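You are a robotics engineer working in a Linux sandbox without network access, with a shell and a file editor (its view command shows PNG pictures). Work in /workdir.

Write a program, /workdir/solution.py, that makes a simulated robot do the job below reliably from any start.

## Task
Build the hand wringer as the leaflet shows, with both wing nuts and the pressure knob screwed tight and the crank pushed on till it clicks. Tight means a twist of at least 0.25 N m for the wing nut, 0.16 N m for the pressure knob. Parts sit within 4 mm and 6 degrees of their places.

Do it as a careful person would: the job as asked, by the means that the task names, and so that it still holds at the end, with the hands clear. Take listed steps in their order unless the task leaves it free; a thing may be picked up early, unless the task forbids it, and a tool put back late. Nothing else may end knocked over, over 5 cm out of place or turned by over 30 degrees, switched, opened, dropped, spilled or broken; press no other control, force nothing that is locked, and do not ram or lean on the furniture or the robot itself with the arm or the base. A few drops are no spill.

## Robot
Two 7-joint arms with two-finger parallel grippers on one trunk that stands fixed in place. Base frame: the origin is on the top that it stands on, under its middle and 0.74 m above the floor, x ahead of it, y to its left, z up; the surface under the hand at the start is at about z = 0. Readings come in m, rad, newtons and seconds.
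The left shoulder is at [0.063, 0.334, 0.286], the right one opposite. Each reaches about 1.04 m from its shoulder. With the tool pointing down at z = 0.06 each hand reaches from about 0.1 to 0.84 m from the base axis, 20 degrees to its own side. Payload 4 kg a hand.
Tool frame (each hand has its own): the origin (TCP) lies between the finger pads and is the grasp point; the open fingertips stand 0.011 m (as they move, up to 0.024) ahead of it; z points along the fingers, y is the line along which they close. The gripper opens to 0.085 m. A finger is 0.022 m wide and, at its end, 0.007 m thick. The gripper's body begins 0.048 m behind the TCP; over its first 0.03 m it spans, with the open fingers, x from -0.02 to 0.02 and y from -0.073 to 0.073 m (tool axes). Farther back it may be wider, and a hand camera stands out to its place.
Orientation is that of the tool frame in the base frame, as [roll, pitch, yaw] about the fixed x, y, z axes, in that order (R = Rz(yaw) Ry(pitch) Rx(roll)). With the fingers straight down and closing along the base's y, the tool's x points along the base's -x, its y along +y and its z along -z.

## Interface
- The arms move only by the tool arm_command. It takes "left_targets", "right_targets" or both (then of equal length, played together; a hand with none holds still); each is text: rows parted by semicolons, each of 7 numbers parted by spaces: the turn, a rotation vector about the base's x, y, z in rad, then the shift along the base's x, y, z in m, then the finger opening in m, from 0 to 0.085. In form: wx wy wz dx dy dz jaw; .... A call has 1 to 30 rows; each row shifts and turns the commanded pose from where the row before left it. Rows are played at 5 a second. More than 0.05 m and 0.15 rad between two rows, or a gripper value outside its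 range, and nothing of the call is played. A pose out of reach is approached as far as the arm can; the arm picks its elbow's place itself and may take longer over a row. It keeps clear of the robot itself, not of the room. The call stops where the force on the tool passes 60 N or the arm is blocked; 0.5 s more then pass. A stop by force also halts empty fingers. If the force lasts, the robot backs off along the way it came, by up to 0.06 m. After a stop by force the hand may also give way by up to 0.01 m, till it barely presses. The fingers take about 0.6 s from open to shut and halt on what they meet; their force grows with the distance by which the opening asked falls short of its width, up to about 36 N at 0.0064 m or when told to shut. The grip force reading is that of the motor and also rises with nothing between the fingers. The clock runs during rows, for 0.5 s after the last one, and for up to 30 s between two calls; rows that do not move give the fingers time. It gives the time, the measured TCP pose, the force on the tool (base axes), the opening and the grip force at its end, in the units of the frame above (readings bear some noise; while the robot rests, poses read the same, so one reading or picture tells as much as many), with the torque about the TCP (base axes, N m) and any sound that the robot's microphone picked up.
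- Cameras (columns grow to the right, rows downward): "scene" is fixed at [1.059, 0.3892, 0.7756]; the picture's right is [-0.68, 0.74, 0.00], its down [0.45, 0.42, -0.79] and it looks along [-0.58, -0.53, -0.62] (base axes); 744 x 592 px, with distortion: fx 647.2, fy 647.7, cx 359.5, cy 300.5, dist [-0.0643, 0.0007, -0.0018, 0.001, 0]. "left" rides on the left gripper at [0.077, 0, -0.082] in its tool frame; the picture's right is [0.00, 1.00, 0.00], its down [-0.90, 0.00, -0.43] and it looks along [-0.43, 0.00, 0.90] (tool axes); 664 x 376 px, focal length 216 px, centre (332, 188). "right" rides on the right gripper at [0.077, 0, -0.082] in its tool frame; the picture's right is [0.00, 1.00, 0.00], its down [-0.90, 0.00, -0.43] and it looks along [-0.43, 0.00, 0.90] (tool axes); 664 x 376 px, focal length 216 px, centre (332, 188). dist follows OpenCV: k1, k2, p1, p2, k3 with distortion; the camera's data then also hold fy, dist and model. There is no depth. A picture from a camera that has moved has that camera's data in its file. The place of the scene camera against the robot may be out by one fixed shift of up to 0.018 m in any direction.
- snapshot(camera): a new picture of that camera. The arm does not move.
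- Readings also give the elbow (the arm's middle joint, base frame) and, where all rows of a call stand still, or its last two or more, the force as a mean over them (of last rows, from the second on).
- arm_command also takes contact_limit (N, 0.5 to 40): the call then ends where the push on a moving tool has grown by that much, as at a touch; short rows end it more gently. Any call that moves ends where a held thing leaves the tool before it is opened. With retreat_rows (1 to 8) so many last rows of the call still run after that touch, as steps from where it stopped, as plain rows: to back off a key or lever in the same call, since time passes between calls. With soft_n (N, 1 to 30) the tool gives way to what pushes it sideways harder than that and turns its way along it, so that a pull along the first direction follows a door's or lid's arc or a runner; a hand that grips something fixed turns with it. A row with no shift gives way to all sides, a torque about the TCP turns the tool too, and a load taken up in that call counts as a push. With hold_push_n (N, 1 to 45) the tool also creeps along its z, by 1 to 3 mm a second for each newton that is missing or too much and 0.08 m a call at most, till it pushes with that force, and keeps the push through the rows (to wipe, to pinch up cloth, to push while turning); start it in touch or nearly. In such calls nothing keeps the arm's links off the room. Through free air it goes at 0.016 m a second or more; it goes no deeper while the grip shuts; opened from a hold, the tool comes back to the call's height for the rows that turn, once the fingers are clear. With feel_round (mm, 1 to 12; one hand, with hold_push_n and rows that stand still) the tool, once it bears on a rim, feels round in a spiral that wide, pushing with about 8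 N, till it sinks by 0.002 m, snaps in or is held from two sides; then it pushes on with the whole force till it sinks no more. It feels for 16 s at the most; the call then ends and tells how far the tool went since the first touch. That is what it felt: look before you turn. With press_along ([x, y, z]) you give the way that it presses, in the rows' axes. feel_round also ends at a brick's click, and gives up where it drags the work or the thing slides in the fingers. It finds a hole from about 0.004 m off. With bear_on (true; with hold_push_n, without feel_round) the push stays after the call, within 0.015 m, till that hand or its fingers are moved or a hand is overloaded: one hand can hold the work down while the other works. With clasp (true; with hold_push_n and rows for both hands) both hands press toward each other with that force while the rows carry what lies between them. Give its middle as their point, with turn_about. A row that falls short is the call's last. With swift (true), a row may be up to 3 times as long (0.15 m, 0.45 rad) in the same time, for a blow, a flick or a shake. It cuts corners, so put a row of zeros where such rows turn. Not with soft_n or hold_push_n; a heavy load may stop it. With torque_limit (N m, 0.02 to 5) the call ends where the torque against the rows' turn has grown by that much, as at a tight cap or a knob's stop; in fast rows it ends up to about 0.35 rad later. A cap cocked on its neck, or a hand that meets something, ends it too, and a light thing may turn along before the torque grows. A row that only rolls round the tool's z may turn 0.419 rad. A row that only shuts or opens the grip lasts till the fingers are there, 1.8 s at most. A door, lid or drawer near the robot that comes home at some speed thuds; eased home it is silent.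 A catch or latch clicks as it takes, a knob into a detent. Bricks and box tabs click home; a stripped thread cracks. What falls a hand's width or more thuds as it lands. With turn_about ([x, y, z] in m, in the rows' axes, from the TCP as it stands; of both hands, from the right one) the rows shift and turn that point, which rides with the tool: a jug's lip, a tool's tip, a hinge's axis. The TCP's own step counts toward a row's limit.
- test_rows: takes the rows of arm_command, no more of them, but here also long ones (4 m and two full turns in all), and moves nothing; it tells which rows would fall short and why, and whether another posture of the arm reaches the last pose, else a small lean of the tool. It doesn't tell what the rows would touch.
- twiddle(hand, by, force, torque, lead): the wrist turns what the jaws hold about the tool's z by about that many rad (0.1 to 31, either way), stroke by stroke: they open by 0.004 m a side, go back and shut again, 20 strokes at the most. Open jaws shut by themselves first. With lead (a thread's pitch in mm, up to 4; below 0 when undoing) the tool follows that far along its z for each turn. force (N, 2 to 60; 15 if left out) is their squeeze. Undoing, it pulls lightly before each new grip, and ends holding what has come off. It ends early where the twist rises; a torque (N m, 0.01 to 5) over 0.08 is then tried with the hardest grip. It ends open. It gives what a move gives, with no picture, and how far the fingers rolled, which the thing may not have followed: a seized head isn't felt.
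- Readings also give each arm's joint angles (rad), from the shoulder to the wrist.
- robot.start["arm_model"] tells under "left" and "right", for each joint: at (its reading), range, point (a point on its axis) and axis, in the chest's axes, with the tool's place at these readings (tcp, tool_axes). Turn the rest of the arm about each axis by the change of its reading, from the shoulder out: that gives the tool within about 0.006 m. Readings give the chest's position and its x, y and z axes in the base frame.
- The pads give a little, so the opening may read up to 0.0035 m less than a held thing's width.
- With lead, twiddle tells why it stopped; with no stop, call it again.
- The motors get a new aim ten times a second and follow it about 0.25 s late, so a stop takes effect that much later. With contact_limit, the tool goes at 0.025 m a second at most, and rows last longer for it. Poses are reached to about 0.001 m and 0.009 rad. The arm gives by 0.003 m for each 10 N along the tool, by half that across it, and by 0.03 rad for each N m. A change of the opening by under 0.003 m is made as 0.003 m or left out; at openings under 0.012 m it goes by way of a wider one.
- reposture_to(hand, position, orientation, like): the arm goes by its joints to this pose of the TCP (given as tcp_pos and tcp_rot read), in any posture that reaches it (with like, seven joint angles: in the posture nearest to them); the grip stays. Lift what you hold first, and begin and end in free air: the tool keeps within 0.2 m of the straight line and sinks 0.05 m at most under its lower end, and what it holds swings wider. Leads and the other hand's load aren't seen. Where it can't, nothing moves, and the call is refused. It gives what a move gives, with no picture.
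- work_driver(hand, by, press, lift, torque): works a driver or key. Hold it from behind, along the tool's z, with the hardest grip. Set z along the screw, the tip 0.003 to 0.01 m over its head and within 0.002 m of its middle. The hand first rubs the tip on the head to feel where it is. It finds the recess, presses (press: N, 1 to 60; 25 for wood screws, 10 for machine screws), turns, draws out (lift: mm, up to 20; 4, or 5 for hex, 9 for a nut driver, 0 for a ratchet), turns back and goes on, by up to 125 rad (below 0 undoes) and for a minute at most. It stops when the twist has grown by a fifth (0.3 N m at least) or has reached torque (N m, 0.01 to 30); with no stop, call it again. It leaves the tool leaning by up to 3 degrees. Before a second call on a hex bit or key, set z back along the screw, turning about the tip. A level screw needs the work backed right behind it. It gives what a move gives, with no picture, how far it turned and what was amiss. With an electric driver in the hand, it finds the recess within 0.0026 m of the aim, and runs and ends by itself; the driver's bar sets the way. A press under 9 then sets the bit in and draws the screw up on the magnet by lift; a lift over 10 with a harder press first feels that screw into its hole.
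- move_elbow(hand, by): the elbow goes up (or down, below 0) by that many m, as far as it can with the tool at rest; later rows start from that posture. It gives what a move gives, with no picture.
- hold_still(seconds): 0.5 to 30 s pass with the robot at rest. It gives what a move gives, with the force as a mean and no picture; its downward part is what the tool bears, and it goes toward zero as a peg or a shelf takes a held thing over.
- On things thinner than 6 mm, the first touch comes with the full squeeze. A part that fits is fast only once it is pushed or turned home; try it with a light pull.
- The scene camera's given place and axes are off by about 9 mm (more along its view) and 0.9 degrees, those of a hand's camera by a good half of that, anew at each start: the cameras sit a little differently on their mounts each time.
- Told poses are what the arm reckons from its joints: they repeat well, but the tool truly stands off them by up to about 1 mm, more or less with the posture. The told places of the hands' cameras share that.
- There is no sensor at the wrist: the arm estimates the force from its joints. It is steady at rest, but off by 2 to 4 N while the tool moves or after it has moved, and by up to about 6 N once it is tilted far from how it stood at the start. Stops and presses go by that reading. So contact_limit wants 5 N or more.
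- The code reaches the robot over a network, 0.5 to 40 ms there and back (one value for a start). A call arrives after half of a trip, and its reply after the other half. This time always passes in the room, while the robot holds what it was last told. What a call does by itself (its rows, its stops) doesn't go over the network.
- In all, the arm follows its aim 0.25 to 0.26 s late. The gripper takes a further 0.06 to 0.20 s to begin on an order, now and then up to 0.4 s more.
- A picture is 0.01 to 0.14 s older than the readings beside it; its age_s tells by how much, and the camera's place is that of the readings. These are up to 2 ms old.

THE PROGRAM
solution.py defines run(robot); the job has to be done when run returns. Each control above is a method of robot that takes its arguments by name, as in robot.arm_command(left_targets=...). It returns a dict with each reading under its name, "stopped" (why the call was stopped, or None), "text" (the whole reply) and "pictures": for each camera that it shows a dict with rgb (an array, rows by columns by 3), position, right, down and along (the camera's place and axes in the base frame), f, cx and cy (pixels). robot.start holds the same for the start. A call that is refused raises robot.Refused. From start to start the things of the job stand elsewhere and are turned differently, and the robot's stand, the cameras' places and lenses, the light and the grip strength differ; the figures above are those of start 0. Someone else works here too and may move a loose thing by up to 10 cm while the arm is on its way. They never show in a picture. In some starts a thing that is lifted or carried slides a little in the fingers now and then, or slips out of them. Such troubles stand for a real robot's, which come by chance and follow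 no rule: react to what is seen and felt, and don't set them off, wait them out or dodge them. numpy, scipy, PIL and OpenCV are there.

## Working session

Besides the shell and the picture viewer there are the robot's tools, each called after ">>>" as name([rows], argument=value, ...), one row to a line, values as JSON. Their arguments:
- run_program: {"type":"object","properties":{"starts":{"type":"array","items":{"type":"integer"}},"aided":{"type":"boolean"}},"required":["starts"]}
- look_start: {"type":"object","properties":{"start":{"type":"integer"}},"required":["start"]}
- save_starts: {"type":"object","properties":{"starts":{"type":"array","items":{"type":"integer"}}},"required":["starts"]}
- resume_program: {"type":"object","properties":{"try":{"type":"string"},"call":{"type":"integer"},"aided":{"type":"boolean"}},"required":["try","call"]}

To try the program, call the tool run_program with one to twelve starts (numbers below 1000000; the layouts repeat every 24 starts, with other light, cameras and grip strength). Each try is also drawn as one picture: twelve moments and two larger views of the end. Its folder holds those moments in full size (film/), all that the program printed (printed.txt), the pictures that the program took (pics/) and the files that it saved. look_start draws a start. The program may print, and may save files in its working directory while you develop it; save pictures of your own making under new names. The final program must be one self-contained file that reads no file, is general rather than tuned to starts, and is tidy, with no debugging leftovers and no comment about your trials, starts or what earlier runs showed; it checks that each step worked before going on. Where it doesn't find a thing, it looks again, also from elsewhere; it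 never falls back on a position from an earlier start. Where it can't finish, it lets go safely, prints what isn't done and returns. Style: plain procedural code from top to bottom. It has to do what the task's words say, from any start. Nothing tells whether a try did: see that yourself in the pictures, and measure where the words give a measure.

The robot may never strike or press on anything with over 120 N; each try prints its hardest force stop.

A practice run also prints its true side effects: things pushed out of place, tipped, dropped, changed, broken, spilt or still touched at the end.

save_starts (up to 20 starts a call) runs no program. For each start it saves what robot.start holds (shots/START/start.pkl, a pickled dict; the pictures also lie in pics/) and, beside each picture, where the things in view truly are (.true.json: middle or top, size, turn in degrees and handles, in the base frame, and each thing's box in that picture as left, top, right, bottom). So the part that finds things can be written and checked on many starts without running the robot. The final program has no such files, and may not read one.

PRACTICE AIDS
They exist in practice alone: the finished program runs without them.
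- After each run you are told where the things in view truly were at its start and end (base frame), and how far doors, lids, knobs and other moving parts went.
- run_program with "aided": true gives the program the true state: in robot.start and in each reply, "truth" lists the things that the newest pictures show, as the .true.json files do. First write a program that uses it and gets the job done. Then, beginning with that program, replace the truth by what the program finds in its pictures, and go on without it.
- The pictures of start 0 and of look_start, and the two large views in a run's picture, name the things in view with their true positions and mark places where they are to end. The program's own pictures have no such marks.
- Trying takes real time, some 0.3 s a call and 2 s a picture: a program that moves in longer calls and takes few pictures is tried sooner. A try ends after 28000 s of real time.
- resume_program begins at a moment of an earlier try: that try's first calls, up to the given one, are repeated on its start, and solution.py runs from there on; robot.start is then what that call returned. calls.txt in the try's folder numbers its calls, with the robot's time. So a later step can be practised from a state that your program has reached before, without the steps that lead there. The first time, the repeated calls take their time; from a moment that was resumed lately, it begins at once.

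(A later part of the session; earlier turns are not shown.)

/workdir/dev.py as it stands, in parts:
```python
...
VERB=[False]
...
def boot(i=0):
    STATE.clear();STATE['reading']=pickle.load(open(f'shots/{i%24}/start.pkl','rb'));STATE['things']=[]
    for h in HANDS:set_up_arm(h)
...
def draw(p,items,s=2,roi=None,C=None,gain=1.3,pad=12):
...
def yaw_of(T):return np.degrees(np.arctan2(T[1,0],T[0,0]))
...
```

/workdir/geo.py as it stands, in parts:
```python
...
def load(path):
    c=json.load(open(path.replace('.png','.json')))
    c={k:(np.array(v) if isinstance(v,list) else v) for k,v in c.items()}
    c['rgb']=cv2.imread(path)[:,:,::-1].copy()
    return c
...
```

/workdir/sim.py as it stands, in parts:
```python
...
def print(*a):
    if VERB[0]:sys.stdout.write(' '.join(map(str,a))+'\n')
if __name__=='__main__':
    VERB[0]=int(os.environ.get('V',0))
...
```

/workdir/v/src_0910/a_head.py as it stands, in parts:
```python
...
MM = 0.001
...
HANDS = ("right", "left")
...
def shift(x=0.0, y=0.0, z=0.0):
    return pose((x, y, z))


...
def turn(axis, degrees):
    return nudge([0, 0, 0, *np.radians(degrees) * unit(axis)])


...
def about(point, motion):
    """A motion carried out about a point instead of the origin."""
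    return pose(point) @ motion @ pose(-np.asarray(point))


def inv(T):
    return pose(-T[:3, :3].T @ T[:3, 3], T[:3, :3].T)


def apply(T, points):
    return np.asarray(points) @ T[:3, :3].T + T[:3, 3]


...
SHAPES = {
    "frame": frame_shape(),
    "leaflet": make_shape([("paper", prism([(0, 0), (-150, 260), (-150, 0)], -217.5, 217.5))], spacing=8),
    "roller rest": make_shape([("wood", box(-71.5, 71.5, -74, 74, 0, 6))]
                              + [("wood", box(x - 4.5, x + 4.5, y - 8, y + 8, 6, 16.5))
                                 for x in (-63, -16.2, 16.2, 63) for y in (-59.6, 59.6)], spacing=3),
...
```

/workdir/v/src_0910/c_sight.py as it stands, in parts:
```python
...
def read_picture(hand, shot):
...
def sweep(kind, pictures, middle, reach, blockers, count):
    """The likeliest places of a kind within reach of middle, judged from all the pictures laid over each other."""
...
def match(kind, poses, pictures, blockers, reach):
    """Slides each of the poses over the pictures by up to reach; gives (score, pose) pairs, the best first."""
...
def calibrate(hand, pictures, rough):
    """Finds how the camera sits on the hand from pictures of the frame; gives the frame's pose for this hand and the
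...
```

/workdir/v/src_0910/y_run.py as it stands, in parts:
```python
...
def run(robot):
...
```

```bash
cd /workdir && cat src/d_survey.py
```

```text
# ---------------------------------------------------------------- looking about

def view_pose(target, far, heading, slant):
    """The tool's pose at which the camera sees target from so far, so many degrees off the upright."""
    return (pose(target) @ turn(Z, heading) @ turn(Y, -slant) @ shift(z=far) @ turn(Y, 13.5) @ DOWN
            @ pose(-CAMERA[:3, 3]))


def can_stand(hand, T):
    """The posture for T if the hand has room there, else None."""
    joints = posture(hand, T, reading(hand, "joint angles"))
    free = joints is not None and T[0, 3] > 0.04 and room_now(hand, joints) > 0
    return joints if free and way_clear(hand, [T], 0.025, STATE["floor"] + 0.01) else None


def look_from(hand, poses):
    """Takes a picture from the first of these poses that the hand can get to; gives a list of one picture or none."""
    for T in poses:
        joints = can_stand(hand, T)
        if joints is not None and travel(hand, T, joints, detours=False):
            return [take_picture(hand)]
    return []


def look_down(hand, target, far, headings, slant=13.5):
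    """Takes a picture of a place, from as nearly above it as the arm allows."""
    toward = unit((STATE[hand]["shoulder"] - target) * (1, 1, 0))
    return look_from(hand, [view_pose(target + step * toward, far, heading, slant)
                            for step in (0, 0.04, -0.04, 0.08, -0.08, 0.12, 0.18, 0.24, 0.32) for heading in headings])


def heading_of(direction):
    return np.degrees(np.arctan2(direction[1], direction[0]))


def find_frame():
    """Seeks the wringer's frame in front of the robot; gives its rough pose and the pictures taken."""
    pictures = []
    for x, y in ((0.35, -0.38), (0.35, -0.2), (0.55, -0.3), (0.35, -0.6), (0.35, 0), (0.2, -0.4)):
        pictures += look_down("right", np.array([x, y, 0]), 0.44, (90, 120, 60))
        if len(pictures) < 2:
            continue
        found = []
        for T in sweep("frame", pictures, (0.4, -0.25), 0.45, [], 2):
            middle = apply(T, SHAPES["frame"]["middle"])
            poses = [about(middle, turn(Z, half + yaw)) @ T for half in (0, 180) for yaw in (-4, -2, 0, 2, 4)]
            found += match("frame", poses, pictures, [], 0.04)
        score, T = max(found, key=lambda pair: pair[0])
        log("frame", score, T[:3, 3], heading_of(T[:3, 0]))  # DEV
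        if score > 0.6:
            return T, pictures
    raise RuntimeError("the wringer's frame wasn't found")


def set_datum(hand, offset, pictures):
    """Shifts all that an arm reckons by an offset, so that both arms agree on where the frame stands."""
    arm = STATE[hand]
    arm.update(datum=offset, bias=arm["bias"] + offset, aim=pose(offset) @ arm["aim"])
    for picture in pictures:
        if picture["hand"] == hand:
            picture["tool"] = pose(offset) @ picture["tool"]


def survey():
    """Finds the frame, calibrates both hand cameras on it and takes pictures of the whole top."""
    park("left")
    rough, pictures = find_frame()
    frame = {"kind": "frame", "at": rough}
    STATE["things"].append(frame)
    front = heading_of(rough[:3, 0])
    for hand, side in (("right", -1), ("left", 1)):
        views = []
        for heading, slant in ((0, 0), (90, 25), (180, 10), (270, 25)):
            heading = front + 90 - side * heading + 180 * (side > 0)
            views += look_down(hand, apply(rough, (0.012, 0, 0.05)), 0.34, (heading, heading + 20, heading - 20), slant)
        found, share = calibrate(hand, views, frame["at"])
        if share < 0.45:
            raise RuntimeError(f"the {hand} camera couldn't be calibrated")
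        if hand == "right":
            frame["at"] = shift(z=-found[2, 3]) @ found
        pictures += views
        set_datum(hand, (frame["at"] - found)[:3, 3], pictures)
        for x, y in ((0.18, 0.1), (0.16, 0.3), (0.08, 0.48), (-0.05, 0.27)):
            heading = front + 90 * side
            pictures += look_down(hand, apply(rough, (x, side * y, 0)), 0.4, (heading, heading + 30, heading - 30))
        park(hand)
    return pictures


def look_closer(frame, far):
    """Takes pictures of the top round the frame, piece by piece."""
    pictures = []
    for hand, side in (("right", -1), ("left", 1)):
        for y, x in itertools.product(np.arange(0.05, 0.6, 0.6 * far), np.arange(-0.06, 0.3, 0.55 * far)):
            heading = heading_of(frame[:3, 0]) + 90 * side
            pictures += look_down(hand, apply(frame, (x, side * y, 0)), far, (heading, heading + 60, heading - 60))
        park(hand)
    return pictures


def middle_of(thing):
    return apply(thing["at"], SHAPES[thing["kind"]]["middle"])


def all_of(*kinds):
    return [thing for thing in STATE["things"] if thing["kind"] in kinds]


def screens(*but):
    """The things that hide parts rather than bear them."""
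    return [thing for thing in loose_things(but) if thing["kind"] not in ("feed board", "rack", "roller rest")]


def best_views(pictures, kind, T, blockers, count=3):
    """The pictures that show a thing at T most fully and most closely."""
    shape = SHAPES[kind]
    points = apply(T, shape["at"][::len(shape["at"]) // 25])
    merits = []
    for picture in pictures:
        C = camera(picture)
        local = apply(inv(C), points)
        spots = pixels(picture, local)
        shown = (local[:, 2] > 0.03) & np.all((spots > 6) & (spots < np.subtract(picture["rgb"].shape[1::-1], 7)), 1)
        for other, B in picture["hands"] + models(blockers):
            shown &= ~hidden(other, apply(inv(B), points), apply(inv(B), C[:3, 3]))
        offset = C[:3, 3] - points.mean(0)
        merits.append(shown.mean() ** 3 * abs(offset[2]) / np.linalg.norm(offset) ** 2.5)
    return [pictures[i] for i in np.argsort(merits)[::-1][:count] if merits[i] > 0.15 * max(merits)]


def floors_under(kind, place):
    """The heights at which a thing over this place may rest."""
    floors = [0.0, FLOORS.get(kind, 0.0)]
    for thing in loose_things():
        if kind in SEATS and thing["kind"] not in (kind, "leaflet") and SHAPES[thing["kind"]]["radius"] > 0.06:
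            spot = apply(inv(thing["at"]), place)[:2]
            floors += [high[2] + thing["at"][2, 3] for low, high in SHAPES[thing["kind"]]["bounds"]
                       if np.all(spot > low[:2] - 0.008) and np.all(spot < high[:2] + 0.008)]
    return [floor for i, floor in enumerate(floors)
            if floor < 0.03 and all(abs(floor - other) > 0.0045 for other in floors[:i])]


def examine(kind, rough, pictures, blockers):
    """Tries the ways in which a thing may lie near a rough pose; gives the best as a thing with its score."""
    shape = SHAPES[kind]
    middle = apply(rough, shape["middle"])
    views = best_views(pictures, kind, rough, blockers)
    if not views:
        return {"kind": kind, "at": rough, "score": 0.0}
    if shape["radius"] < 0.06:
        poses = [T for floor in floors_under(kind, middle) for T in rest_poses(kind, middle, floor, 16)]
    else:
        poses = [shift(z=floor - lowest(shape, rough)) @ about(middle, turn(Z, half + yaw)) @ rough
                 for floor in floors_under(kind, middle) for half in (0, 180) for yaw in (-4, -2, 0, 2, 4)]
    starts = []
    for _, T in match(kind, poses, views, blockers, 0.012):
        if len(starts) < 4 and all(angle(T, other) > 20 or distance(T, other) > 0.004 for other in starts):
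            starts.append(T)
    return max((judge(kind, T, views, blockers) for T in starts + [rough]), key=lambda thing: thing["score"])


def judge(kind, start, views, blockers):
    """Fits a pose to the pictures and scores it by colours, outline and edges."""
    shape = SHAPES[kind]
    tip, sink = (0.04, 0.001) if shape["radius"] < 0.06 else (0.002, 0.0004)
    T, share = fit_pose(kind, start, views, blockers, (0.004, 0.004, sink, tip, tip, 0.15), (3, 2, 2, 1.5))
    afloat = max(0.0, abs(lowest(shape, T) - lowest(shape, start)) - 0.002)
    score = match(kind, [T], views, blockers, 0)[0][0] + share - 50 * afloat
    log("    judge", kind, apply(T, SHAPES[kind]["middle"]), T[2, :3], "%.0f" % heading_of(T[:3, 0]), "score %.2f share %.2f" % (score, share))  # DEV
    return {"kind": kind, "at": T, "score": score}


def overlap(a, b):
    """Whether two findings claim the same piece of the top."""
    return (np.linalg.norm((middle_of(a) - middle_of(b))[:2]) < 0.014
            or clearance(SHAPES[a["kind"]], a["at"], SHAPES[b["kind"]], b["at"], 0.001) < -0.005)


def print_map(picture):
    """Above 0 where the picture shows printed paper, below 0 where it doesn't, and 0 where a hand is in the way."""
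    free = open_view(picture, [])
    paper = cv2.blur(colour_shares(picture["tones"], {"paper"})["paper"] * free, (5, 5))
    paper = cv2.morphologyEx(paper, cv2.MORPH_CLOSE, np.ones((45, 45)))
    ink = free * (cv2.morphologyEx(picture["tones"][..., 2], cv2.MORPH_BLACKHAT, np.ones((21, 21))) > 0.4)
    return np.pad((np.minimum(2 * paper, 15 * cv2.blur(ink, (61, 61))).clip(0, 1) - 0.5) * free, 1)


def find_leaflet(pictures, frame):
    """Finds the leaflet on its stand: roughly by its print, then by its outline and edges."""
    shape = SHAPES["leaflet"]
    sheet = [(-0.15 * up, y, 0.26 * up) for up in np.linspace(0.05, 0.95, 7) for y in np.linspace(-0.21, 0.21, 22)]
    views = [(picture, print_map(picture)) for picture in pictures]

    def most_printed(poses):
        points, merits = np.array([apply(T, sheet) for T in poses]), 0
        for picture, printed in views:
            spots = pixels(picture, apply(inv(camera(picture)), points)) + 1
            spots = spots.clip(0, np.subtract(printed.shape[::-1], 1)).astype(int)
            merits = merits + printed[spots[..., 1], spots[..., 0]].sum(1)
        return poses[merits.argmax()]

    def best_fit(poses):
        return max((fit_pose("leaflet", T, pictures, [frame], (0.02, 0.02, 1e-4, 1e-4, 1e-4, 0.05), (12, 8, 5, 3, 2))
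                    for T in poses), key=lambda pair: pair[1])

    T = most_printed([frame["at"] @ shift(x, y) for x, y in itertools.product(np.arange(-0.7, 0.7, 0.03), repeat=2)])
    T = best_fit(about(apply(T, shape["middle"]), turn(Z, 180 * (T[:3, 0] @ frame["at"][:3, 0] < 0))) @ T
                 for T in sweep("leaflet", pictures, apply(T, shape["middle"]), 0.2, [frame], 5))[0]
    T = most_printed([T @ shift(y=slide) for slide in np.arange(-0.2, 0.2, 0.005)])
    T, share = best_fit(T @ shift(y=slide) for slide in (-0.03, -0.015, 0, 0.015, 0.03))
    return {"kind": "leaflet", "at": T, "score": share}


def find_rack(pictures, blockers):
    """Finds the rack under the two washers."""
    first, second = (middle_of(washer) for washer in all_of("washer"))
    found = []
    for a, b in ((first, second), (second, first)):
        T = pose((a + b) * (0.5, 0.5, 0)) @ turn(Z, heading_of(b - a) - 90) @ shift(y=0.03515)
        views = best_views(pictures, "rack", T, blockers, 4)
        found += [judge("rack", T, views, blockers)] if views else []
    return max(found, key=lambda thing: thing["score"])


COUNTS = ({"top bar": 1, "lower roller": 1, "upper roller": 1, "leaf spring": 1, "drip pan": 1, "feed board": 1},
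          {"lower bearing": 2, "upper bearing": 2, "washer": 2, "wing nut": 2, "pressure knob": 1, "crank": 1})


def take_stock(pictures, least):
    """Finds the parts that aren't known yet in the pictures, the long ones first, if they score at least so much."""
    frame = all_of("frame")[0]
    for counts in COUNTS:
        blockers = screens()
        found = []
        for kind, count in counts.items():
            if len(all_of(kind)) < count:
                places = sweep(kind, pictures, apply(frame["at"], (0.05, 0, 0)), 0.66, blockers, count + 2)
                found += [examine(kind, T, pictures, blockers) for T in places]
        for thing in sorted(found, key=lambda thing: -thing["score"]):
            log("  found", thing["kind"], middle_of(thing), "%.2f" % thing["score"])  # DEV
            if (len(all_of(thing["kind"])) < counts[thing["kind"]] and thing["score"] > least
                    and not any(overlap(thing, other) for other in STATE["things"])):
                STATE["things"].append({**thing, "usual": thing["score"]})


def outline_top():
    """Notes how far the top is known to go: it bears the middles of all things."""
    STATE["top"] = ConvexHull([middle_of(thing)[:2] for thing in STATE["things"]]).equations


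def map_the_top():
    """Finds the frame, the leaflet, every part and what the parts lie on."""
    pictures = survey()
    frame = all_of("frame")[0]
    STATE["things"].append(find_leaflet([p for p in pictures if p["hand"] == "right"], frame))
    STATE["floor"] = 0.05
    for least, far in ((1.15, 0.3), (1, 0.24), (0.8, None)):
        take_stock(pictures, least)
        missing = [kind for counts in COUNTS for kind, count in counts.items() if len(all_of(kind)) < count]
        if not missing:
            break
        log("TROUBLE missing", missing)  # DEV
        if not far:
            raise RuntimeError("not found: " + ", ".join(missing))
        pictures += look_closer(frame["at"], far)
    STATE["things"].append(find_rack(pictures, all_of("frame", "leaflet")))
    lower, upper = (thing["at"] for thing in all_of("lower roller") + all_of("upper roller"))
    STATE["things"].append({"kind": "roller rest",
                            "at": pose((lower + upper)[:3, 3] * (0.5, 0.5, 0)) @ turn(Z, heading_of(lower[:3, 0]))})
    outline_top()


def level(thing):
    """Takes the noise out of the pose of a thing that lies flat."""
    kind, middle = thing["kind"], middle_of(thing)
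    for (down, _), likeness in itertools.product(RESTS[kind], likenesses(kind)[:2]):
        now = (thing["at"] @ likeness)[:3, :3] @ down
        if between(now, -Z) < (8 if kind == "washer" else 3):
            thing["at"] = about(middle, turn_onto(now, -Z)) @ thing["at"]
            break
    if kind == "washer":
        thing["at"] = shift(z=max(0, -lowest(SHAPES[kind], thing["at"]))) @ thing["at"]


def refind(thing, pictures, reach, doubt=0.7):
    """Seeks a thing within reach of where it was; tells whether it was found with this share of its usual score."""
    kind, blockers = thing["kind"], screens(thing)
    places = [thing["at"]] if lowest(SHAPES[kind], thing["at"]) < 0.03 else []
    for T in sweep(kind, pictures, middle_of(thing), reach, blockers, 2) if pictures else ():
        if not places or np.linalg.norm((apply(T, SHAPES[kind]["middle"]) - middle_of(thing))[:2]) > 0.008:
            places.append(T)
    found = [examine(kind, T, pictures, blockers) for T in places]
    found = [one for one in found if one["score"] > doubt * min(thing["usual"], 1.8)
             and not any(overlap(one, other) for other in blockers)]
    if found:
        best = max(found, key=lambda one: one["score"] - np.linalg.norm(middle_of(one) - middle_of(thing)))
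        log("refound", kind, "%.2f" % best["score"], "moved", (middle_of(best) - middle_of(thing)) / MM, "%.1f" % angle(best["at"], thing["at"]), "low %.1f" % (lowest(SHAPES[kind], best["at"]) / MM))  # DEV
        thing.update(best, lost=False, place=None)
        level(thing)
    return bool(found)


def follow(board, pictures):
    """Notes where the rack or the roller rest stands now: a falling part may have pushed it."""
    kind, blockers = board["kind"], screens(board)
    views = best_views(pictures, kind, board["at"], blockers)
    if views:
        poses = [about(middle_of(board), turn(Z, yaw)) @ board["at"] for yaw in range(-30, 31, 3)]
        starts = [board["at"]] + [T for _, T in match(kind, poses, views, blockers, 0.07)[:4]]
        found = [judge(kind, T, views, blockers) for T in starts]
        best = max(found, key=lambda one: one["score"] + 0.15 * (one is found[0]))
        log("followed", kind, "%.2f %.2f" % (found[0]["score"], best["score"]), "moved", (middle_of(best) - middle_of(board)) / MM, "%.1f" % angle(best["at"], board["at"]))  # DEV
        if best["score"] > (1.5 if kind == "rack" else 1.15):
            board.update(best)
```

```bash
cd /workdir && python3 -c "
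from PIL import Image
import glob
fs=sorted(glob.glob('runs/045_start182/pics/04*_left.png'))+sorted(glob.glob('runs/045_start182/pics/01[369]_right.png'))[:2]
im=Image.new('RGB',(664*2,376*3))
for i,f in enumerate(fs): im.paste(Image.open(f),(664*(i%2),376*(i//2)))
im.save('v/a.png')"; cat dev.py; sed -n '/^def fit_edges/,$p' src/c_sight.py | head -150
```

```text
import glob,os,sys
for f in sorted(glob.glob('/workdir/src/*.py')): exec(compile(open(f).read(),f,'exec'))
from mont import mont
VERB=[False]
def log(*a):
    if VERB[0]:print(*a)
def boot(i=0):
    STATE.clear();STATE['reading']=pickle.load(open(f'shots/{i%24}/start.pkl','rb'));STATE['things']=[]
    for h in HANDS:set_up_arm(h)
def oldpic(f,hand='right'):
    c=pickle.load(open(f,'rb'));p=read_picture(hand,c);p['hands']=p['hands'][HANDS.index(hand):][:1];return p
def loadpic(run,n,state=False):
    d=pickle.load(open(glob.glob(f'runs/{run}*/P%03d.pkl'%n)[0],'rb'));d['shot']['rgb']=cv2.imdecode(d['shot']['rgb'],1)
    STATE['reading']={**STATE['reading'],**d['reading']}
    if state:STATE['things']=d['state']['things'];STATE[d['hand']]['mount']=d['state']['mount']
    STATE[d['hand']]['datum']=d['state']['arms'][d['hand']].get('datum',np.zeros(3)) if 'arms' in d['state'] else np.zeros(3)
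    p=read_picture(d['hand'],d['shot']);p['number']=n;return p
def draw(p,items,s=2,roi=None,C=None,gain=1.3,pad=12):
    C=camera(p) if C is None else C
    im=(255*(p['rgb'][:,:,::-1]/255.)**(1/gain)).astype(np.uint8)
    im=cv2.resize(im,None,fx=s,fy=s,interpolation=cv2.INTER_CUBIC);U=[]
    items=[(SHAPES[k] if isinstance(k,str) else k,T) for k,T in items]
    for shape,T in items:
        i=visible_edges(p,shape,T,C,[])
        if not len(i):continue
        d=shape['tangent'][i]*shape['length'][i][:,None]*0.25
        A,B=(pixels(p,apply(inv(C)@T,shape['at'][i]+k*d)) for k in(-1,1));U.append(A)
        for a,b in zip(A,B):cv2.line(im,tuple((((a+.5)*s-.5)*16).astype(int)),tuple((((b+.5)*s-.5)*16).astype(int)),(255,0,255),1,cv2.LINE_AA,4)
    if roi=='auto' and U:
        U=np.vstack(U);lo=np.maximum(U.min(0)-pad,0).astype(int);hi=(U.max(0)+pad).astype(int);roi=(*lo,*(hi-lo))
    if roi and roi!='auto': im=im[roi[1]*s:(roi[1]+roi[3])*s,roi[0]*s:(roi[0]+roi[2])*s]
    return np.ascontiguousarray(im)
def yaw_of(T):return np.degrees(np.arctan2(T[1,0],T[0,0]))
def load_survey(run):
    boot(0);P=[loadpic(run,k) for k in range(18)]
    for h,k in(('right',9),('left',17)):
        d=pickle.load(open(glob.glob(f'runs/{run}*/P%03d.pkl'%k)[0],'rb'));STATE[h]['mount']=d['state']['mount']
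    STATE['things']=d['state']['things'][:1];return P
def ray(p,u,v):
    C=camera(p);return C[:3,3],C[:3,:3]@np.linalg.solve(p['lens'],[u,v,1])
def onz(p,u,v,z=0):
    o,d=ray(p,u,v);return o+d*(z-o[2])/d[2]
def at_picture(run,ns):
    """state as at the last of the pictures ns"""
    boot(int(run.split('start')[1]))
    d=pickle.load(open(glob.glob(f'runs/{run}*/P%03d.pkl'%ns[-1])[0],'rb'))
    S=pickle.load(open(sorted(glob.glob(f'runs/{run}*/S*.pkl'))[0],'rb'))
    STATE.update({k:v for k,v in S.items() if k in('top','floor')});[STATE[h].update(d['state']['arms'][h]) for h in HANDS];STATE['things']=d['state']['things']
    for h in HANDS:
        if STATE[h]['held']:
            t=STATE[h]['held']['thing'];STATE[h]['held']['thing']=min(all_of(t['kind']),key=lambda o:distance(o['at'],t['at']))
    return [loadpic(run,n) for n in ns]
def at_step(run,n):
    last=sorted(glob.glob(f'runs/{run}*/P*.pkl'))
    S=pickle.load(open(glob.glob(f'runs/{run}*/S%02d.pkl'%n)[0],'rb'))
    at_picture(run,[S['count']]);[STATE[h].update(S.pop(h)) for h in HANDS];STATE.update(S);STATE.setdefault('mishaps',[])
    add_columns()
    for t in STATE['things']:t.setdefault('usual',t.get('score'))
    for h in HANDS:STATE[h]['parked']=arm_spine(h,posture(h,parking(h)))
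COL={'brown':(40,70,120),'green':(60,130,50),'steel':(170,170,170),'black':(30,30,30),'red':(40,40,200),'cream':(190,225,235),'blue':(160,110,70),'slate':(90,70,60),'brass':(40,160,200),'wood':(110,170,215),'paper':(235,235,235),'hand':(200,0,200)}
def topview(extra=(),k=650,things=None):
    im=np.full((int(1.0*k),int(1.6*k),3),255,np.uint8)
    def uv(P):P=np.atleast_2d(P);return np.c_[(P[:,1]+1.0)*k,(P[:,0]+0.15)*k]
    for h in HANDS:cv2.circle(im,uv(STATE[h]['shoulder'])[0].astype(int),int(.047*k),(0,0,0),1)
    items=[(SHAPES[t['kind']],t['at']) for t in (things or STATE['things'])]+list(extra)
    ps=[(apply(T,c),col) for s,T in items for c,col in zip(s['corners'],s['colours'])]
    for P,col in sorted(ps,key=lambda p:p[0][:,2].max()):
        H=cv2.convexHull((uv(P)*16).astype(np.int32))
        if col!='hand':cv2.fillConvexPoly(im,H,COL[col],cv2.LINE_AA,4)
        cv2.polylines(im,[H],True,(0,0,0) if col!='hand' else COL[col],1,cv2.LINE_AA,4)
    return im
def add_columns():
    if not all_of('column'):STATE['things']+=[{'kind':'column','at':pose(STATE[h]['shoulder']*(1,1,0))} for h in HANDS]
    if not all_of('mast'):STATE['things']+=[{'kind':'mast','at':np.eye(4)}]
def fit_edges(scene, spread, radii):
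    """Finds the offsets, each expected within its spread, at which the shapes' edges lie on those of the pictures.

    scene(offsets) lists (picture, shape, its pose, the camera's pose, what may hide it). Gives the offsets and the
    share of the edges that were found.
    """
    spread = np.asarray(spread, float)
    x = np.zeros(len(spread))
    for radius in radii:
        traces = [trace_edges(*view, radius) for view in scene(x * spread)]

        def misses(values):
            return np.concatenate([np.sum((pixels(picture, apply(inv(C) @ T, points)) - spots) * across, 1)
                                   for (picture, _, T, C, _), (points, spots, across, _, _)
                                   in zip(scene(values * spread), traces)])

        strength, length = (np.concatenate([trace[k] for trace in traces]) for k in (3, 4))
        start = misses(x)
        slopes = np.array([(misses(x + 0.01 * e) - start) / 0.01 for e in np.eye(len(x))]).T
        change = np.zeros(len(x))
        for _ in range(6):
            weight = strength * length / 3 / (1 + ((start + slopes @ change) / (0.35 * radius)) ** 2) ** 2
            weight = weight / (0.5 + 0.15 * radius) ** 2
            stiffness = slopes.T @ (slopes * weight[:, None]) + np.eye(len(x))
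            change = -np.linalg.solve(stiffness, slopes.T @ (weight * start) + x)
        x = x + change
    found = np.sum(length * np.sqrt(strength) * np.exp(-0.5 * ((start + slopes @ change) / 0.6) ** 2))
    return x * spread, found / max(length.sum(), 30)


def scan_edges(shape, poses, views):
    """How well the edges that show at the first of the poses lie on those of the pictures at each of them."""
    scores = np.zeros(len(poses))
    for picture, C, hiding in views:
        index = visible_edges(picture, shape, poses[0], C, hiding)
        if len(index):
            local = inv(C) @ np.array(poses)
            spots, ahead = (pixels(picture, points @ local[:, :3, :3].transpose(0, 2, 1) + local[:, None, :3, 3])
                            for points in (shape["at"][index], shape["at"][index] + 1e-4 * shape["tangent"][index]))
            along = ahead - spots
            length = np.minimum(np.linalg.norm(along[0], axis=1) * 1e4 * shape["length"][index], 4)
            doubled = 2 * np.arctan2(along[..., 0], -along[..., 1])
            cos, sin = (cv2.remap(values, np.float32(spots), None, cv2.INTER_LINEAR)
                        for values in edge_field(picture["rgb"], 7).values())
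            scores += (cos * np.cos(doubled) + sin * np.sin(doubled)) @ length
    return scores


def models(things):
    return [(SHAPES[thing["kind"]], thing["at"]) for thing in things]


def fit_pose(kind, T, pictures, blockers, spread=(0.004, 0.004, 0.004, 0.03, 0.03, 0.15), radii=(5, 3, 2, 1.5)):
    """Refines the pose of a thing at rest; gives the pose and the share of its edges that were found."""
    shape = SHAPES[kind]
    middle = apply(T, shape["middle"])

    def moved(offsets):
        return about(middle, nudge(offsets)) @ T

    views = [(picture, camera(picture), picture["hands"] + models(blockers)) for picture in pictures]
    offsets, share = fit_edges(lambda x: [(p, shape, moved(x), C, hiding) for p, C, hiding in views], spread, radii)
    return moved(offsets), share


def calibrate(hand, pictures, rough):
    """Finds how the camera sits on the hand from pictures of the frame; gives the frame's pose for this hand and the
    share of its edges that were found."""
    shape = SHAPES["frame"]
    spread = np.array([0.006] * 3 + [0.012] * 3 + [0.01, 0.01, 0.0015, 0.002, 0.002, 0.05])
    STATE[hand]["mount"] = np.eye(4)

    def scene(x):
        return [(p, shape, rough @ nudge(x[6:]), camera(p) @ nudge(x[:6]), p["hands"]) for p in pictures]

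    def outline(picture, T, C):
        return pixels(picture, apply(inv(C) @ T, shape["corners"][0])).ravel()

    turned = [rough @ turn(Z, yaw) for yaw in range(-4, 5)]
    seen = [outline(p, match("frame", turned, [p], [], 0.05)[0][1], camera(p)) for p in pictures]
    start = spread * least_squares(lambda x: np.r_[x, *((outline(p, T, C) - there) / 3 for (p, _, T, C, _), there
                                                        in zip(scene(x * spread), seen))], 0 * spread, loss="soft_l1").x
    offsets, share = fit_edges(lambda x: scene(start + x), spread, (8, 6, 5, 4, 3, 3, 2, 2, 1.5))
    offsets += start
    STATE[hand]["mount"] = nudge(offsets[:6])
    log("calibrated", hand, offsets[:3] / MM, offsets[3:6], offsets[6:9] / MM, offsets[9:], share)  # DEV
    return rough @ nudge(offsets[6:]), share
```

View /workdir/v/a.png

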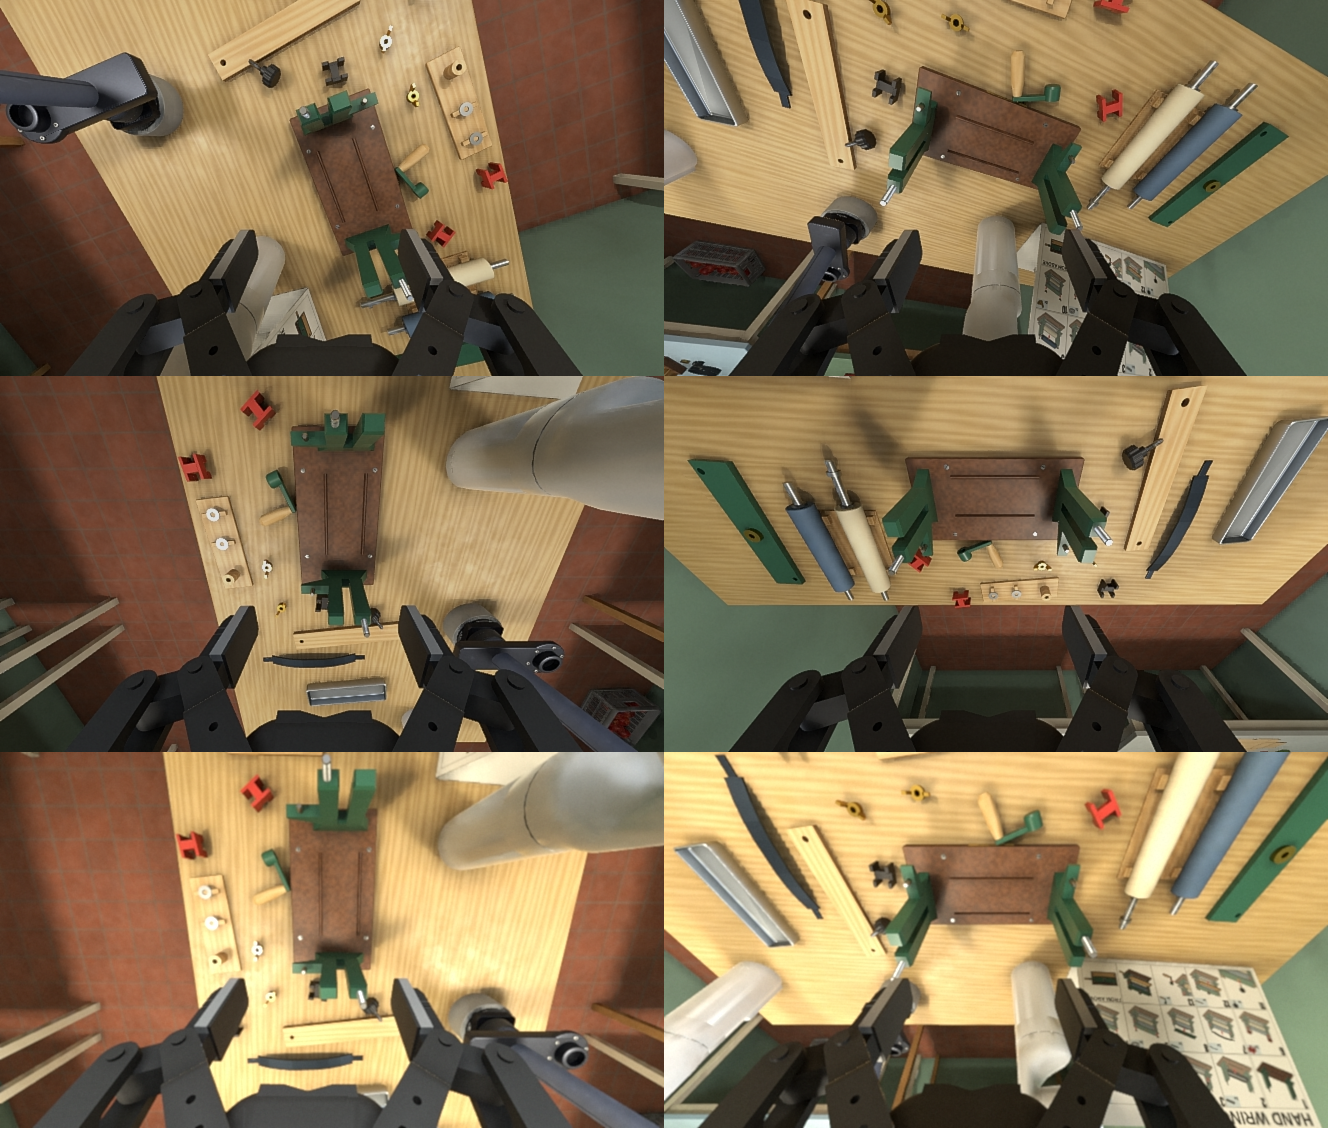

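```bash
cd /workdir && sed -n '1,/^def fit_edges/p' src/c_sight.py | sed -n '1,190p'; cat runs/045_start182/pics/040_left.json | head -c 900; echo; cat t63.py | head -30
```

```text
# ---------------------------------------------------------------- pictures

CAMERA = shift(0.077, 0, -0.0815) @ turn(Y, -25.5) @ turn(Z, 90)
# Means and spreads of log(red / green), log(blue / green) and log(green), each less that of the wooden top.
TONES = {
    "wood": ((0.0, 0.0, -0.05), (0.065, 0.07, 0.35)),
    "green": ((-0.46, 0.08, -0.75), (0.14, 0.09, 0.33)),
    "red": ((0.72, 0.07, -1.05), (0.18, 0.12, 0.42)),
    "black": ((-0.07, 0.18, -1.2), (0.08, 0.13, 0.38)),
    "brown": ((0.15, 0.08, -0.72), (0.07, 0.09, 0.3)),
    "brass": ((0.07, -0.42, -0.65), (0.12, 0.22, 0.5)),
    "slate": ((-0.21, 0.35, -0.95), (0.08, 0.11, 0.33)),
    "steel": ((-0.14, 0.26, -0.2), (0.07, 0.1, 0.42)),
    "blue": ((-0.3, 0.44, -0.5), (0.07, 0.08, 0.35)),
    "cream": ((-0.09, 0.15, 0.0), (0.04, 0.05, 0.33)),
    "paper": ((-0.14, 0.26, 0.2), (0.06, 0.09, 0.3)),
}


def read_picture(hand, shot):
    u, _, vt = np.linalg.svd(np.array([shot["right"], shot["down"], shot["along"]]).T)
    rgb = shot["rgb"].astype(np.float32)
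    red, green, blue = cv2.split(np.log(rgb + 10))
    tones = cv2.merge([red - green, blue - green, green])
    coarse = cv2.blur(tones, (3, 3))[::4, ::4].reshape(-1, 3)
    wood = coarse[(coarse[:, 0] > 0) & (coarse[:, 0] < 0.4) & (coarse[:, 1] < -0.15) & (coarse[:, 2] > 4.6)]
    arm = STATE[hand]
    if len(wood) > 0.1 * len(coarse) or "wood" not in arm:
        arm["wood"] = np.median(wood if len(wood) else coarse, axis=0)
    picture = {"hand": hand, "tool": pose(shot["position"] + arm["datum"], u @ vt) @ inv(CAMERA), "rgb": rgb,
               "tones": tones - arm["wood"],
               "lens": np.array([[shot["f"], 0, shot["cx"] - 0.5], [0, shot["f"], shot["cy"] - 0.5], [0, 0, 1]])}
    picture["hands"] = [(hand_model(reading(h, "grip_width"), h != hand), picture["tool"] if h == hand else tool(h))
                        for h in HANDS]
    return picture


def take_picture(hand):
    shot = order("snapshot", camera=hand)["pictures"][hand]
    picture = read_picture(hand, shot)
    keep_picture(hand, shot, picture)  # DEV
    arm = STATE[hand]
    change = 0.3 * (picture["tool"] - arm["aim"])[:3, 3]
    arm["bias"], arm["aim"] = arm["bias"] + change, pose(change) @ arm["aim"]
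    return picture


def camera(picture):
    return picture["tool"] @ CAMERA @ STATE[picture["hand"]]["mount"]


def pixels(picture, points):
    """Where points, given in the camera's frame, fall in the picture."""
    return (points / np.maximum(points[..., 2:], 0.005)) @ picture["lens"][:2].T


def fill(canvas, points, value):
    outline = cv2.convexHull(np.round(points.clip(-5000, 5000) * 16).astype(np.int32))
    cv2.fillConvexPoly(canvas, outline, value, shift=4)


def open_view(picture, blockers):
    """1 where neither a hand nor one of these things covers the top, else 0."""
    free = np.ones(picture["rgb"].shape[:2], np.float32)
    to_camera = inv(camera(picture))
    for shape, T in picture["hands"] + [(SHAPES[thing["kind"]], thing["at"]) for thing in blockers]:
        for corners in shape["corners"]:
            points = apply(to_camera @ T, corners)
            if points[:, 2].min() > 0.005:
                fill(free, pixels(picture, points), 0)
    return cv2.erode(free, np.ones((3, 3)))


# ---------------------------------------------------------------- matching shapes, seen from above

def colour_odds(tones):
    """For each colour, how well every cell's tones agree with it."""
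    return {colour: (1 + cv2.transform(np.square((tones - np.float32(mean)) / np.float32(spread)), np.ones((1, 3))) / 5)
            ** -4 / np.float32(np.prod(spread)) for colour, (mean, spread) in TONES.items()}


def colour_shares(tones, colours):
    """For each of these colours, how likely every cell is to show it."""
    odds = colour_odds(tones)
    rest = 0.25 * sum(odds.values()) + odds["wood"] + 0.01
    return {colour: odds[colour] / (0.75 * odds[colour] + rest - (colour == "wood") * odds["wood"])
            for colour in colours}


def edge_field(image, faint):
    """Two maps that hold the edges' doubled angle; edges much stronger than faint count as one."""
    image = cv2.GaussianBlur(image, (0, 0), 0.7)
    gx, gy = (cv2.Sobel(image, cv2.CV_32F, *way, scale=0.125).reshape(*image.shape[:2], -1) for way in ((1, 0), (0, 1)))
    power = np.sum(gx * gx + gy * gy, 2) + faint ** 2
    return {"cos": np.sum(gx * gx - gy * gy, 2) / power, "sin": np.sum(2 * gx * gy, 2) / power}


def ground_maps(picture, free, middle, half, cell, colours):
    """Colours and edges of the picture, laid on the level square of 2 half + 1 cells about middle."""
    size = 2 * half + 1
    C = camera(picture)
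    step = cell / 2
    low = np.asarray(middle) - (size - 0.5) * step * np.array([1, 1, 0])
    plane = np.array([[step, 0, low[0]], [0, step, low[1]], [0, 0, low[2]], [0, 0, 1]])
    H = picture["lens"] @ inv(C)[:3] @ plane
    flat = cv2.warpPerspective(np.dstack([picture["tones"], free]), H, (2 * size, 2 * size),
                               flags=cv2.INTER_LINEAR | cv2.WARP_INVERSE_MAP)
    flat = cv2.resize(flat, (size, size), interpolation=cv2.INTER_AREA)
    cells = 2 * np.arange(size)
    ahead = H[2, 0] * cells + H[2, 1] * cells[:, None] + H[2, 2] > 0.02
    seen = cv2.erode(np.float32((flat[..., 3] > 0.99) & ahead), np.ones((3, 3)))
    tones = np.ascontiguousarray(flat[..., :3])
    maps = colour_shares(tones, colours) | edge_field(tones, 0.04)
    if colours == {"wood"}:
        disc = cv2.getStructuringElement(cv2.MORPH_ELLIPSE, (2 * round(0.007 / cell) + 1,) * 2)
        dark = cv2.morphologyEx(tones[..., 2], cv2.MORPH_BLACKHAT, disc)
        maps["spot"] = (2.5 * (dark - 1.5 * cv2.GaussianBlur(dark, (0, 0), 0.008 / cell))).clip(0, 1)
    return {name: np.float32(values * seen) for name, values in maps.items()}, seen


def stencil(shape, T, eye, middle, cell):
    """What the shape at T adds to the ground maps of a camera at eye, as weights about middle."""
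    def cast(points):
        rays = apply(T, points) - eye
        return (eye + rays * (eye[2] - middle[2]) / (-rays[:, 2:]).clip(0.02) - middle)[:, :2] / cell

    half = min(int(np.abs(cast(shape["points"])).max()) + 5, 150)
    names = list(dict.fromkeys(shape["colours"]))
    labels, sketch = np.zeros((2, 6 * half + 3, 6 * half + 3), np.uint8)
    local_eye = apply(inv(T), eye)
    for piece in np.argsort([-np.linalg.norm(corners.mean(0) - local_eye) for corners in shape["corners"]]):
        outline, name = 3 * (cast(shape["corners"][piece]) + half) + 1, shape["colours"][piece]
        fill(labels, outline, names.index(name) + 1)
        fill(sketch, outline, names.index(name) + 1 + int(piece) * (name == "wood"))
    spots = np.zeros((2 * half + 1,) * 2, np.float32)
    for place, normal, radius in shape["holes"]:
        if normal @ unit(local_eye - place) > 0.5:
            spot = cast(place[None])[0] + half
            cv2.circle(sketch, np.round(3 * spot + 1).astype(int), round(3 * radius / cell), 9, -1)
            cv2.circle(spots, np.round(spot).astype(int), 1, 1, -1)

    def shrink(canvas):
        return cv2.resize(np.float32(canvas), spots.shape, interpolation=cv2.INTER_AREA)

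    masks = {name: shrink(labels == i + 1) for i, name in enumerate(names)}
    weights = edge_field(shrink(sketch), 0.2)
    total = np.hypot(weights["cos"], weights["sin"]).sum() + 1e-6
    weights = {name: 1.5 * (values - cv2.GaussianBlur(values, (0, 0), 2.5)) / total for name, values in weights.items()}
    body = sum(masks.values())
    roots = {name: np.sqrt(mask.sum() + 1e-6) for name, mask in masks.items()}
    ring = cv2.dilate(body, np.ones((7, 7))) - cv2.dilate(body, np.ones((3, 3)))
    for name, mask in masks.items():
        share = roots[name] / sum(roots.values())
        weights[name] = share * (mask / roots[name] ** 2 - (name != "wood") * ring / (ring.sum() + 1e-6))
    if names == ["wood"]:
        weights["wood"] *= 0.5
        weights["spot"] = 0.5 * spots / (spots.sum() + 1e-6)
    return weights, body / (body.sum() + 1e-6)


def correlate(values, weights, reach):
    """The weighted sums of a map, for every shift of the weights by up to reach cells from its middle."""
    keep = reach + len(weights) // 2
    spare = len(values) // 2 - keep
    values = values[spare:spare + 2 * keep + 1, spare:spare + 2 * keep + 1] if spare >= 0 else np.pad(values, -spare)
    return cv2.matchTemplate(values, np.float32(weights), cv2.TM_CCORR)


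def resting(kind, down, place, yaw):
    """The pose of a thing that lies with this direction of its own pointing down, its middle over place."""
    shape = SHAPES[kind]
    T = turn(Z, yaw) @ (turn(X, 180) if down[2] == 1 else turn_onto(down, -Z)) @ pose(-shape["middle"])
    return shift(place[0], place[1], place[2] - lowest(shape, T)) @ T


def rest_poses(kind, place, floor, degrees):
    return [resting(kind, down, (place[0], place[1], floor), yaw) for down, period in RESTS[kind]
            for yaw in np.linspace(0, period, int(period / degrees) + 1, endpoint=False)]


def sweep(kind, pictures, middle, reach, blockers, count):
    """The likeliest places of a kind within reach of middle, judged from all the pictures laid over each other."""
    shape = SHAPES[kind]
    cell = 0.002 if shape["radius"] < 0.14 and reach < 0.3 else 0.003
    middle = np.array([middle[0], middle[1], LEVELS[kind]])
    cells = int(reach / cell)
    half = cells + int(shape["radius"] / cell) + 6
    grid = np.arange(-half, half + 1) * cell
{"position": [0.2664, -0.1701, 0.3773], "right": [0.9394, -0.3428, 0.0036], "down": [-0.3359, -0.9184, 0.2094], "along": [-0.0685, -0.1978, -0.9779], "f": 215.6, "cx": 332.0, "cy": 188.0, "age_s": 0.045}
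from dev import *
for d in sorted(glob.glob('runs/036_*')+glob.glob('runs/025_*')+glob.glob('runs/021_*')):
    rows=[];fr=None;lb=[]
    steps={}
    for f in sorted(glob.glob(d+'/S*.pkl')):
        steps[int(f[-6:-4])]=pickle.load(open(f,'rb')).get('count')
    for f in sorted(glob.glob(d+'/P*.pkl'))[18::2]:
        D=pickle.load(open(f,'rb'));n=int(f[-7:-4])
        fr=[t for t in D['state']['things'] if t['kind']=='frame'][0]['at']
        for t in D['truth'] or []:
            c=apply(inv(fr),t['centre'])/MM
            if t['name']=='drip pan' and abs(c[0])<10 and abs(c[1])<15 and c[2]<30:
                if not rows or np.abs(rows[-1][1]-c).max()>0.4: rows.append((max(k for k,v in steps.items() if v<n),c))
            if t['name']=='top bar' and abs(c[0])<10 and abs(c[1])<15 and 170<c[2]<178: lb=c
    print(d[5:],[(k,c.round(1).tolist()) for k,c in rows],'bar',np.round(lb,1))
```

```bash
cd /workdir && sed -n '/^def match/,/^def /p' src/c_sight.py | head -40; cat > t64.py <<'EOF'
from dev import *
import json
def pngpic(f):
    hand=f.split('_')[-1][:-4]
    s={k:np.array(v) for k,v in json.load(open(f[:-3]+'json')).items()};s['rgb']=cv2.imread(f)[:,:,::-1].copy()
    p=read_picture(hand,s);p['hands']=p['hands'][HANDS.index(hand):][:1];return p
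def survey_views(run):
    boot(int(run.split('start')[1]))
    R=[pngpic(f) for f in sorted(glob.glob(f'runs/{run}/pics/*_right.png'))[1:7]]
    L=[pngpic(f) for f in sorted(glob.glob(f'runs/{run}/pics/*_left.png'))[1:5]]
    found=[]
    for T in sweep("frame", R[:2], (0.4, -0.25), 0.45, [], 2):
        middle = apply(T, SHAPES["frame"]["middle"])
        poses = [about(middle, turn(Z, half + yaw)) @ T for half in (0, 180) for yaw in (-4, -2, 0, 2, 4)]
        found += match("frame", poses, R[:2], [], 0.04)
    score,T=max(found,key=lambda p:p[0])
    return T,R[2:],L
if __name__=='__main__':
    VERB[0]=True;np.set_printoptions(precision=3,suppress=True,linewidth=200)
    T,R,L=survey_views(sys.argv[1])
    F,s=calibrate('right',R,T);F=shift(z=-F[2,3])@F;print(F[:3,3],yaw_of(F))
    turned=[F@turn(Z,y) for y in range(-4,5)]
    ims=[]
    for p in L:
        m=match('frame',turned,[p],[],0.05);print([('%.2f'%s,(inv(F)@A)[:3,3]/MM,round(yaw_of(inv(F)@A))) for s,A in m[:3]])
        ims.append(draw(p,[('frame',m[0][1])],1))
    G,s=calibrate('left',L,F)
    ims+=[draw(p,[('frame',G)],1) for p in L]
    cv2.imwrite('v/a.png',np.vstack([np.hstack([ims[i],ims[i+4]]) for i in range(4)]))
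EOF
python3 t64.py 045_start182
```

```text
def match(kind, poses, pictures, blockers, reach):
    """Slides each of the poses over the pictures by up to reach; gives (score, pose) pairs, the best first."""
    shape = SHAPES[kind]
    cell = float(np.clip(shape["radius"] / 40, 0.0012, 0.004))
    middle = apply(poses[0], shape["middle"])
    middle[2] = min(middle[2], LEVELS[kind]) if kind == "frame" else middle[2]
    cells = int(reach / cell)
    views = [(camera(picture)[:3, 3], *ground_maps(picture, open_view(picture, blockers), middle,
                                                   cells + int(1.7 * shape["radius"] / cell) + 8, cell,
                                                   set(shape["colours"]))) for picture in pictures]
    found = []
    for T in poses:
        score, cover = 0, 0
        for eye, maps, seen in views:
            weights, body = stencil(shape, T, eye, middle, cell)
            score = score + sum(correlate(maps[name], values, cells) for name, values in weights.items())
            cover = cover + correlate(seen, body, cells)
        score = score / np.maximum(cover, 0.6 * len(views))
        row, column = np.unravel_index(score.argmax(), score.shape)
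        found.append((float(score.max()), shift((column - cells) * cell, (row - cells) * cell) @ T))
    return sorted(found, key=lambda pair: -pair[0])


# ---------------------------------------------------------------- fitting edges

def visible_edges(picture, shape, T, C, blockers):
  sweep frame 0.75 [ 0.298 -0.241  0.097]
  sweep frame 0.64 [ 0.298 -0.214  0.097]
calibrated right [  7.696  -0.671 -10.701] [-0.004 -0.003 -0.001] [-8.924  0.904 -0.44 ] [ 0.002 -0.002 -0.005] 0.6542746617729833
[ 0.277 -0.24   0.   ] -0.262143029795541
[('0.82', array([-7.963, -8.036,  0.034]), 0), ('0.80', array([ -7.945, -12.036,   0.042]), 1), ('0.79', array([-4.018,  3.982, -0.001]), -1)]
[('0.70', array([-12.018,   3.945,   0.015]), 0), ('0.70', array([-11.982,  -4.055,   0.033]), -2), ('0.70', array([-12.018,   3.945,   0.015]), 1)]
[('0.82', array([ 0.018, -4.   ,  0.009]), -2), ('0.82', array([ 0.018, -4.   ,  0.009]), -1), ('0.81', array([ 4.018, -3.982,  0.001]), 0)]
[('0.72', array([ 3.982,  4.018, -0.017]), 3), ('0.71', array([ 7.982,  4.037, -0.025]), 2), ('0.70', array([ 7.963,  8.036, -0.034]), 1)]
calibrated left [-4.021 -2.65  -6.643] [ 0.005  0.021 -0.   ] [-2.535  1.533 -1.668] [-0.001 -0.003  0.017] 0.38928362731350186
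```

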